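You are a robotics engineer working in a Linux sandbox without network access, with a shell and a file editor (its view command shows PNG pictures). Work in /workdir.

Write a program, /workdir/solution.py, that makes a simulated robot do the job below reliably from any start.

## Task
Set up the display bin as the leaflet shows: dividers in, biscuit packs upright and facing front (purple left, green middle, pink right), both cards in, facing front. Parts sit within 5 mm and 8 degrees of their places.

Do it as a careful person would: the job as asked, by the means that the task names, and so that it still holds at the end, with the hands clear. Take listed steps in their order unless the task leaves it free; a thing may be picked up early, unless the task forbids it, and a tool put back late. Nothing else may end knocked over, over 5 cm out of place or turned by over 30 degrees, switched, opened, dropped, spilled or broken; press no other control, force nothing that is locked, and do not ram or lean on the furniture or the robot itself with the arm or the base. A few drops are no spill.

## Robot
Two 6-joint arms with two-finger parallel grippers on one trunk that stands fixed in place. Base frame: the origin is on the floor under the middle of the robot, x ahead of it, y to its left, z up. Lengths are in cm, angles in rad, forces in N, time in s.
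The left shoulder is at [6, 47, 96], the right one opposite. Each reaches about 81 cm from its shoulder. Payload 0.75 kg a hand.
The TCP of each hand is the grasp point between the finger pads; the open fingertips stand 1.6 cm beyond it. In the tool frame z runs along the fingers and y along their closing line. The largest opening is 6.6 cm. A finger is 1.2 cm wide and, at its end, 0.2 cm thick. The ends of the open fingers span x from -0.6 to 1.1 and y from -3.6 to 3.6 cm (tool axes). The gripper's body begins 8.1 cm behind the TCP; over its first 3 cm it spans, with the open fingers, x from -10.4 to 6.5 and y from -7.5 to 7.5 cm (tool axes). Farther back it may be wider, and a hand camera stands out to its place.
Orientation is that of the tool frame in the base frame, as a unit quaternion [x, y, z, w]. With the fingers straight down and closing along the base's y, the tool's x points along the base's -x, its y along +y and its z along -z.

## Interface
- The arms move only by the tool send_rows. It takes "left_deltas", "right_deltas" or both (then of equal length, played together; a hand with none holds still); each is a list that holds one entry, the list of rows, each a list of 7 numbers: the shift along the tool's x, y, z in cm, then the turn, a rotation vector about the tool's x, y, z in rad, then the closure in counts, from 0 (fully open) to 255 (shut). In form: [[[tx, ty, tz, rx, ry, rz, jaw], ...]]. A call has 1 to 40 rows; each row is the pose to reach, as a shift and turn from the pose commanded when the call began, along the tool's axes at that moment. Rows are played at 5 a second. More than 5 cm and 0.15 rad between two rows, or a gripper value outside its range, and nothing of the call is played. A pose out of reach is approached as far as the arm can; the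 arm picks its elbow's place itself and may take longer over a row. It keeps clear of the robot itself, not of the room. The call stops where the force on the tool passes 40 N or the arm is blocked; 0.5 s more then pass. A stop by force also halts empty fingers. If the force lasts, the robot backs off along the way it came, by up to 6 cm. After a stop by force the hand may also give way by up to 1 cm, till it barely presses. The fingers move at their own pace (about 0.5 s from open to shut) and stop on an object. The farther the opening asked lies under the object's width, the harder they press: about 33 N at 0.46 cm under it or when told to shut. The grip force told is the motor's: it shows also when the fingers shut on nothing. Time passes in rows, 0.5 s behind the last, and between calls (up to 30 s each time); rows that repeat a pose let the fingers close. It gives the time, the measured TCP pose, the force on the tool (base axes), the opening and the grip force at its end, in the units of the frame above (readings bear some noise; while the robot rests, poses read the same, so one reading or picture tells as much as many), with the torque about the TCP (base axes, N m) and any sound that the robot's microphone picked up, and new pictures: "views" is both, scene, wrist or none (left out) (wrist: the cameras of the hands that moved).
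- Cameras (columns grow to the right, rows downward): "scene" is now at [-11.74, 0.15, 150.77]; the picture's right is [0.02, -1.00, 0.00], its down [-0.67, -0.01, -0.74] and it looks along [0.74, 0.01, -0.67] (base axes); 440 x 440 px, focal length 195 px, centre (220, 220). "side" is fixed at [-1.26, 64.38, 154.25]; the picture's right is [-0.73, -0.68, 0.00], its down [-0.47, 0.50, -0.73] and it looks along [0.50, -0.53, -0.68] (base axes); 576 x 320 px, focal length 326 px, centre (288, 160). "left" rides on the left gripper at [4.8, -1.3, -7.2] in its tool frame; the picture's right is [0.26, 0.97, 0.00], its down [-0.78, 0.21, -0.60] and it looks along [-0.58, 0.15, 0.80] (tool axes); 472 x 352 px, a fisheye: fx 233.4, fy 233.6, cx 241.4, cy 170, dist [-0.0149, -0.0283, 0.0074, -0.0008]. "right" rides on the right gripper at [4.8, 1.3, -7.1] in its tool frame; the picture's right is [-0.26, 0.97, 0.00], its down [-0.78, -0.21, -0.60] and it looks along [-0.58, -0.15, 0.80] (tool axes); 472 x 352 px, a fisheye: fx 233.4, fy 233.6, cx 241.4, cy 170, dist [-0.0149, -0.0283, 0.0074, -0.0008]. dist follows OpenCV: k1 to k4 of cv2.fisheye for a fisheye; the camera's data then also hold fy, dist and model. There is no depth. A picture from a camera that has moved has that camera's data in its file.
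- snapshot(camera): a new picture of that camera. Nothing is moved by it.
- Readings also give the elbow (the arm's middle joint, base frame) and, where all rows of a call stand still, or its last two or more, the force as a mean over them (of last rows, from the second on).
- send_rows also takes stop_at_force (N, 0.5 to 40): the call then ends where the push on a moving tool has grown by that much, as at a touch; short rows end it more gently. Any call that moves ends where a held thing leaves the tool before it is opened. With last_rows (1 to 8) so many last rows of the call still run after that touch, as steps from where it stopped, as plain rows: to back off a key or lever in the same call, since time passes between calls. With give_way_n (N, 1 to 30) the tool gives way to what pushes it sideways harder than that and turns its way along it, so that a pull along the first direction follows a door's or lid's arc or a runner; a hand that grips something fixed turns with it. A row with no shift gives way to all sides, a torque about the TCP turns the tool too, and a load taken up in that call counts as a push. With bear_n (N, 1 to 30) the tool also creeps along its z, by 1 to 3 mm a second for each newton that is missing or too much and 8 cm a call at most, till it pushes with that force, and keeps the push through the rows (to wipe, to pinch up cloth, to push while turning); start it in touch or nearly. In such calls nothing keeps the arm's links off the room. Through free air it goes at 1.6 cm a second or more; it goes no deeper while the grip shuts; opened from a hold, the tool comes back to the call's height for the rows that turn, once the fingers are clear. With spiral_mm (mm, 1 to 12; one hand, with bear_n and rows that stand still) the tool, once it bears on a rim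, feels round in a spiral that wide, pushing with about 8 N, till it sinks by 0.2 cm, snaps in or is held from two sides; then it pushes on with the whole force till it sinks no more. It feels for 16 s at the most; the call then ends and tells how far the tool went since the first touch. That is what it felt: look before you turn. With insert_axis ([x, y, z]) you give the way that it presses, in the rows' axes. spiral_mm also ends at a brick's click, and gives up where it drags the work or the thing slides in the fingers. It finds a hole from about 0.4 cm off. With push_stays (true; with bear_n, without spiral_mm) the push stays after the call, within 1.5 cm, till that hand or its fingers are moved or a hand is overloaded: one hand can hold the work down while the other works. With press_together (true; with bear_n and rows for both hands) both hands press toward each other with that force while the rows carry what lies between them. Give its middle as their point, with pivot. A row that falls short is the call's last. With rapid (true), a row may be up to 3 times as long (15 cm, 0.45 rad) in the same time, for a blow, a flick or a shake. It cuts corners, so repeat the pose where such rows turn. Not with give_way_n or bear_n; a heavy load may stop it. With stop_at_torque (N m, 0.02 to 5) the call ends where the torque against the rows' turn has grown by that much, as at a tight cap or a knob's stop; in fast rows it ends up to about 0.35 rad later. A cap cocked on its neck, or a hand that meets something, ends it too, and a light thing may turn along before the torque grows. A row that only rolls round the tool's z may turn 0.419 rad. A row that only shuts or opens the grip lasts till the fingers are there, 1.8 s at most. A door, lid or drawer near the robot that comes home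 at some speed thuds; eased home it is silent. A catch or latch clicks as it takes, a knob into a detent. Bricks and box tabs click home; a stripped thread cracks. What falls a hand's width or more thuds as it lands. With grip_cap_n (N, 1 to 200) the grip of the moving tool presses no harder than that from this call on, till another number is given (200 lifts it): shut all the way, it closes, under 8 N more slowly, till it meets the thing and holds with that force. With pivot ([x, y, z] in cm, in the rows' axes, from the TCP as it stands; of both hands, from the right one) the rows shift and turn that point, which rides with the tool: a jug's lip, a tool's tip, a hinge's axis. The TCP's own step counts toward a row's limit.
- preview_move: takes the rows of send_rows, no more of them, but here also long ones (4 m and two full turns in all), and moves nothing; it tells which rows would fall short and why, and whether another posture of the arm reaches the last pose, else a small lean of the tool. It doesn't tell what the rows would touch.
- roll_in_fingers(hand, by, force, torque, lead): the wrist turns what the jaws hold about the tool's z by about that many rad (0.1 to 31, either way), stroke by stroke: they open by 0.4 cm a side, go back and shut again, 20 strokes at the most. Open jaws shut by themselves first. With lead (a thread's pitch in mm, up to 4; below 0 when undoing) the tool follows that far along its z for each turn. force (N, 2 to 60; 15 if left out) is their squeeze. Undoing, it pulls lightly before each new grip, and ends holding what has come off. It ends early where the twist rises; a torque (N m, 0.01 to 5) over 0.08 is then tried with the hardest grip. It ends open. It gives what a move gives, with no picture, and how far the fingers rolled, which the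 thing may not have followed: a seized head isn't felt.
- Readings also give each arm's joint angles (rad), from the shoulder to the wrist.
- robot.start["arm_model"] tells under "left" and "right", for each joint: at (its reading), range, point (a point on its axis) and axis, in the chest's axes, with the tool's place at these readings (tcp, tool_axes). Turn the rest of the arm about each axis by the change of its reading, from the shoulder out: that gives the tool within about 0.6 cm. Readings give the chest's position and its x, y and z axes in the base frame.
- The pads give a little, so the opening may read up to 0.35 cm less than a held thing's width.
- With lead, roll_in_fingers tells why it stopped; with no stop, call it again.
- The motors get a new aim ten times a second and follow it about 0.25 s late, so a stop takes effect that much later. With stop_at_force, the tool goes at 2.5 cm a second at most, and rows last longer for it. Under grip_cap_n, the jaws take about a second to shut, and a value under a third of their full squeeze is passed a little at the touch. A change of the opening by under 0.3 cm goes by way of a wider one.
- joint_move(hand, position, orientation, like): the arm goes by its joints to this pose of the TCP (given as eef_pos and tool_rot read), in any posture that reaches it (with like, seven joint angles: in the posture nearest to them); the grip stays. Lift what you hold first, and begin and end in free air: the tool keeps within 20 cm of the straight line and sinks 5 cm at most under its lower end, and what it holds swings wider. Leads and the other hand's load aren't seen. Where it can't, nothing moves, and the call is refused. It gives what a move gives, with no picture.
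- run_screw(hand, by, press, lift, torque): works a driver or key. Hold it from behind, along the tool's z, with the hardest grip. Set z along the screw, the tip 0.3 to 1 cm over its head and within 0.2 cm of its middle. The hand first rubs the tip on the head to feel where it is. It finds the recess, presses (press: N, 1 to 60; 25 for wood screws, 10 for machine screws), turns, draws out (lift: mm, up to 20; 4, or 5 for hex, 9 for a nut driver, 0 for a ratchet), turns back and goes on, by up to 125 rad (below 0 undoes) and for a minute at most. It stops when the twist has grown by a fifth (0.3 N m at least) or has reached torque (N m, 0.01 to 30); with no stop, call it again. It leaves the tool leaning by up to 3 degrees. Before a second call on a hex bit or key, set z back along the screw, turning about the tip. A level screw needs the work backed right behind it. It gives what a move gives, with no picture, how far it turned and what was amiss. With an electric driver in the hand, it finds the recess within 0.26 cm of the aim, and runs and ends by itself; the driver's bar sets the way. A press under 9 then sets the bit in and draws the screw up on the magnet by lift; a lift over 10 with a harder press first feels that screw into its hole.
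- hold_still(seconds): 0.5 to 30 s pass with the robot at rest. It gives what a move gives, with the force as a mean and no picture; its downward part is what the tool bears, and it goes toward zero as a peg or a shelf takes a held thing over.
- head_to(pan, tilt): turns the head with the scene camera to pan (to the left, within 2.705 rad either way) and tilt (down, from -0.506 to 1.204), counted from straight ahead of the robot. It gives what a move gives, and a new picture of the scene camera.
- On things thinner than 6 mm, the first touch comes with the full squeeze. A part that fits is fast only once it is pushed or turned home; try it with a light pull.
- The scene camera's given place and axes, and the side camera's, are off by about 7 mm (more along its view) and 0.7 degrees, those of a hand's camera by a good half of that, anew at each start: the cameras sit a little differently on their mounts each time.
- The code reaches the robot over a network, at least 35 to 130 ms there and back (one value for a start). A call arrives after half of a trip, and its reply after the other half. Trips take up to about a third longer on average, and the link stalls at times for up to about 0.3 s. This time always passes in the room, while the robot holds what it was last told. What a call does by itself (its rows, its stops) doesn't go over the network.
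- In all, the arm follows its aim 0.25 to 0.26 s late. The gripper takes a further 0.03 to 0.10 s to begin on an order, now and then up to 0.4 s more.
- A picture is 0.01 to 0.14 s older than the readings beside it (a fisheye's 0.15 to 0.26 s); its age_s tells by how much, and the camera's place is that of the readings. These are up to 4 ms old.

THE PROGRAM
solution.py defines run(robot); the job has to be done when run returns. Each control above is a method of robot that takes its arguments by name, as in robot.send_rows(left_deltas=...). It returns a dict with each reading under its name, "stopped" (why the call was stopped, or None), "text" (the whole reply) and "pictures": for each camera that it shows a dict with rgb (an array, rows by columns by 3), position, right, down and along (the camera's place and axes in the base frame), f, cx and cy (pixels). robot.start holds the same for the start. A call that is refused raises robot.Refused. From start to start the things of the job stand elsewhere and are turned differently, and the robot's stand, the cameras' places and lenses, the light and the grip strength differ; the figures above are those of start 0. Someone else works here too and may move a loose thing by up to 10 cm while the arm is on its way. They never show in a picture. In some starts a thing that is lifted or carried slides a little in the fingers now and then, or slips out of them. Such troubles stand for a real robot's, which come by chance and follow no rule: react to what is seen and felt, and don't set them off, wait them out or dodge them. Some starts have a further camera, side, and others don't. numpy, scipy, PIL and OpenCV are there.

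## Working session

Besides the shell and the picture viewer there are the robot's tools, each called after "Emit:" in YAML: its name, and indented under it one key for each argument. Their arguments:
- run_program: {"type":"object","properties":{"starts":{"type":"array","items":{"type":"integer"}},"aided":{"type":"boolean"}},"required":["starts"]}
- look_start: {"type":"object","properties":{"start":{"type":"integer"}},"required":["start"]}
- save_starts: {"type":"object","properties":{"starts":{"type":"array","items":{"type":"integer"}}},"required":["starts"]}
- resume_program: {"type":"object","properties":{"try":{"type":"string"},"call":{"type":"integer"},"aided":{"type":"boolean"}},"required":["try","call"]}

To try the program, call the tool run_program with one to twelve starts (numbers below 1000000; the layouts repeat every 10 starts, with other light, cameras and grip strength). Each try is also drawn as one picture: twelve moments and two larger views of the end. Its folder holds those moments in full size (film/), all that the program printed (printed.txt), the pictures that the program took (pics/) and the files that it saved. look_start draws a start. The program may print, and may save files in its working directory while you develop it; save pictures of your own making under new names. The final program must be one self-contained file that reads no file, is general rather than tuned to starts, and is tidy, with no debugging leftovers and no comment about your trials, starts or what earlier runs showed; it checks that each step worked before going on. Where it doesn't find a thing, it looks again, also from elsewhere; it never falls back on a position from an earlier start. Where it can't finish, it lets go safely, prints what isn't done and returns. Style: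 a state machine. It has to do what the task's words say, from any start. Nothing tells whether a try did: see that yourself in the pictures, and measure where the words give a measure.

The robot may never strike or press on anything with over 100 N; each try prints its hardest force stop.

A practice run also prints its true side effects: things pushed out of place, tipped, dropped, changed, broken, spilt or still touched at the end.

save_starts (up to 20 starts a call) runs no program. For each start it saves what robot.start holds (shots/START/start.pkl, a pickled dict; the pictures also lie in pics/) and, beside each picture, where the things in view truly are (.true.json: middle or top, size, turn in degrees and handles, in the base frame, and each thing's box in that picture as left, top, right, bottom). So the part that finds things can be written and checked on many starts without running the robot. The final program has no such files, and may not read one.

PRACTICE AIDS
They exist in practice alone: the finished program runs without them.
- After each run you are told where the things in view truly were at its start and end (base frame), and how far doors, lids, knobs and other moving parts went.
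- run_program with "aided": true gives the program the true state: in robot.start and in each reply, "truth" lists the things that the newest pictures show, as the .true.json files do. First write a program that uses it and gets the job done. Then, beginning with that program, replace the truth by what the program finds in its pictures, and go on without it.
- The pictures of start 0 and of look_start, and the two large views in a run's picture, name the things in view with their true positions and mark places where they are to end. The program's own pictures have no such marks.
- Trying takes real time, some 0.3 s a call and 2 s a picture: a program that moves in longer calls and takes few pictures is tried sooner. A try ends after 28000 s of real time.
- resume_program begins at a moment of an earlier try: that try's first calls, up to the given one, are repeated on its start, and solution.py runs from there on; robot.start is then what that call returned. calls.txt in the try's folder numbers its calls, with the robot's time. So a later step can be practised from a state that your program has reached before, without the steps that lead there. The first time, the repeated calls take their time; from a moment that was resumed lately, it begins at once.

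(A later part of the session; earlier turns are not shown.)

```bash
cd /workdir; ls; wc -l src/*; cat build.py
```

```text
an1.py
an10.py
an2.py
an3.py
an4.py
an5.py
an6.py
an7.py
an8.py
an9.py
ba.py
ba2.py
ba3.pkl
ba3.py
base_explore.py
build.py
cover.py
cover2.py
devtail.py
devtools.py
dv.py
e1.py
ed.py
edge0.py
exp1.py
exp_a.py
exp_b.py
exp_c.py
exp_d.py
exp_e.py
exp_f.py
exp_g.py
exp_h.py
exp_i.py
exp_j.py
exp_k.py
exp_lib.py
exp_mess.py
fake.py
finger.pkl
fitfinger.py
hyst.pkl
layouts.pkl
mont.py
p1.py
p2.py
p3.py
pics
plan.py
plan2.py
runs
shots
show.py
solution.py
src
start0
t1.py
t10.py
t11.py
t12.py
t13.py
t14.py
t15.py
t16.py
t17.py
t18.py
t19.py
t2.py
t20.py
t21.py
t22.py
t23.py
t24.py
t25.py
t26.py
t27.py
t28.py
t29.py
t3.py
t30.py
t31.py
t32.py
t33.py
t34.py
t35.py
t36.py
t37.py
t38.py
t39.py
t4.py
t40.py
t41.py
t42.py
t43.py
t44.py
t45.py
t46.py
t47.py
t48.py
t49.py
t5.py
t50.py
t51.py
t52.py
t53.py
t54.py
t55.py
t6.py
t7.py
t8.py
t9.py
tr.py
up.py
v
   149 src/a_geom.py
   254 src/b_arm.py
   262 src/c_vision.py
   378 src/d_shapes.py
   169 src/e_world.py
   469 src/f_room.py
   628 src/g_work.py
   407 src/h_job.py
  2716 total
"""build.py [final] [resume=RUN:CALL] [exp=FILE] [stop=EXPR] [quiet]"""
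import sys, glob
from devtools import source
opt=dict((a.split('=',1)+[1])[:2] for a in sys.argv[1:]); s=source()
if 'final' not in opt:
    res=None
    if 'resume' in opt:
        r,c=opt['resume'].split(':'); res=sorted(glob.glob(f'/workdir/runs/{r}*/snaps/{int(c):04d}_*.pkl'))[-1]; print(res)
    s+=f'\nRESUME={res!r}\nSTOP={opt.get("stop")!r}\nVERBOSE={"quiet" not in opt}\nLIMIT={opt.get("limit",400)}\n'+open('/workdir/devtail.py').read()
    if 'exp' in opt: s+='\n'+open(opt['exp']).read()
compile(s,'solution.py','exec'); open('/workdir/solution.py','w').write(s); print(len(s.split('\n')),'lines')
```

```bash
cd /workdir; python build.py quiet limit=2200; cat devtail.py | head -80; cp -r src /tmp/src_049
```

```text
2854 lines


# ================================================================ development wrapper
import io, os, pickle, sys, time, traceback, types
np.set_printoptions(precision=2, suppress=True, linewidth=190)
LOG = {"calls": [], "views": [], "fits": [], "notes": [], "base": 0, "parent": None}


_print, TRACE = print, open("trace.txt", "w")


def print(*a, **k):
    _print(*a, file=TRACE, flush=True)
    text = " ".join(map(str, a))
    if not text.startswith(("==", "  ", "placed")) or (VERBOSE and not text.startswith("==")): _print(*a)


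class Recorder:
    def __init__(self, robot):
        self._r, self.start, self.Refused, self.count, self.time = robot, robot.start, robot.Refused, 0, 0

    def __getattr__(self, name):
        def call(**kw):
            self.count += 1
            try:
                reply = getattr(self._r, name)(**kw)
            except self.Refused as e:
                print("REFUSED", self.count, name, e)
                raise
            self.last = reply
            self.time = reply.get("time", self.time)
            LOG["calls"].append((self.count, name, kw, {k: v for k, v in reply.items() if k != "pictures"}))
            extra = [l for l in reply.get("text", "").split("\n") if any(w in l for w in ("sound", "reach", "heard", "thud", "click"))]
            if reply.get("stopped") or extra:
                print("  [call %d]" % self.count, reply.get("stopped"), extra)
            return reply
        return call


class _P(pickle.Pickler):
    def persistent_id(self, o):
        if isinstance(o, Recorder): return "robot"
        if isinstance(o, type) and globals().get(o.__name__) is o and o.__module__ == Job.__module__: return o.__name__
        if isinstance(o, View): return "none"
        if isinstance(o, Place): return PLACES.index(o)


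def _load(path, robot):
    class U(pickle.Unpickler):
        def persistent_load(self, p): return robot if p == "robot" else None if p == "none" else PLACES[p] if isinstance(p, int) else globals()[p]
    count, job = U(open(path, "rb")).load()
    keep, globals()["Room"] = Room, lambda r: job.room
    for k, v in vars(Job(robot)).items(): vars(job).setdefault(k, v)
    globals()["Room"] = keep
    vars(job.room).setdefault("bin_in_doubt", False); vars(job.room).setdefault("strays", []); vars(job.room).setdefault("brink", None); vars(job.room).setdefault("shunned", [])
    for t in [*job.room.parts, job.room.bin, job.room.rack, job.room.leaflet, job.room.left.held, job.room.right.held]:
        if t and not hasattr(t, "way_round_known"): t.way_round_known, t.rest = True, Thing(t.kind, None).rest
    if "pack" in vars(job): job.part = vars(job).pop("pack")
    job.troubles, job.rounds, job.calibrated = Counter(), Counter(), True
    return count, job


def snap(job):
    os.makedirs("snaps", exist_ok=True)
    R = job.room.robot
    with open("snaps/%04d_%s.pkl" % (R.count, job.state), "wb") as f: _P(f).dump((R.count, job))


_vi, _fi = View.__init__, Fit.__init__


def _view(self, arm, picture):
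    _vi(self, arm, picture)
    self.number = arm.robot.count if isinstance(arm.robot, Recorder) else -1
    LOG["views"].append(dict(n=self.number, side=arm.side, q=arm.q, width=arm.width, mount=arm.mount, error=arm.error, pose=self.pose,
                             sum=int(np.asarray(picture["rgb"], np.int64).sum()), pic={k: v for k, v in picture.items() if k != "rgb"}))


def _fit(self, shape, views, guess, sigma, reaches=(8, 5, 3, 2.5), screens=(), own=False):
    _fi(self, shape, views, guess, sigma, reaches, screens, own)
```

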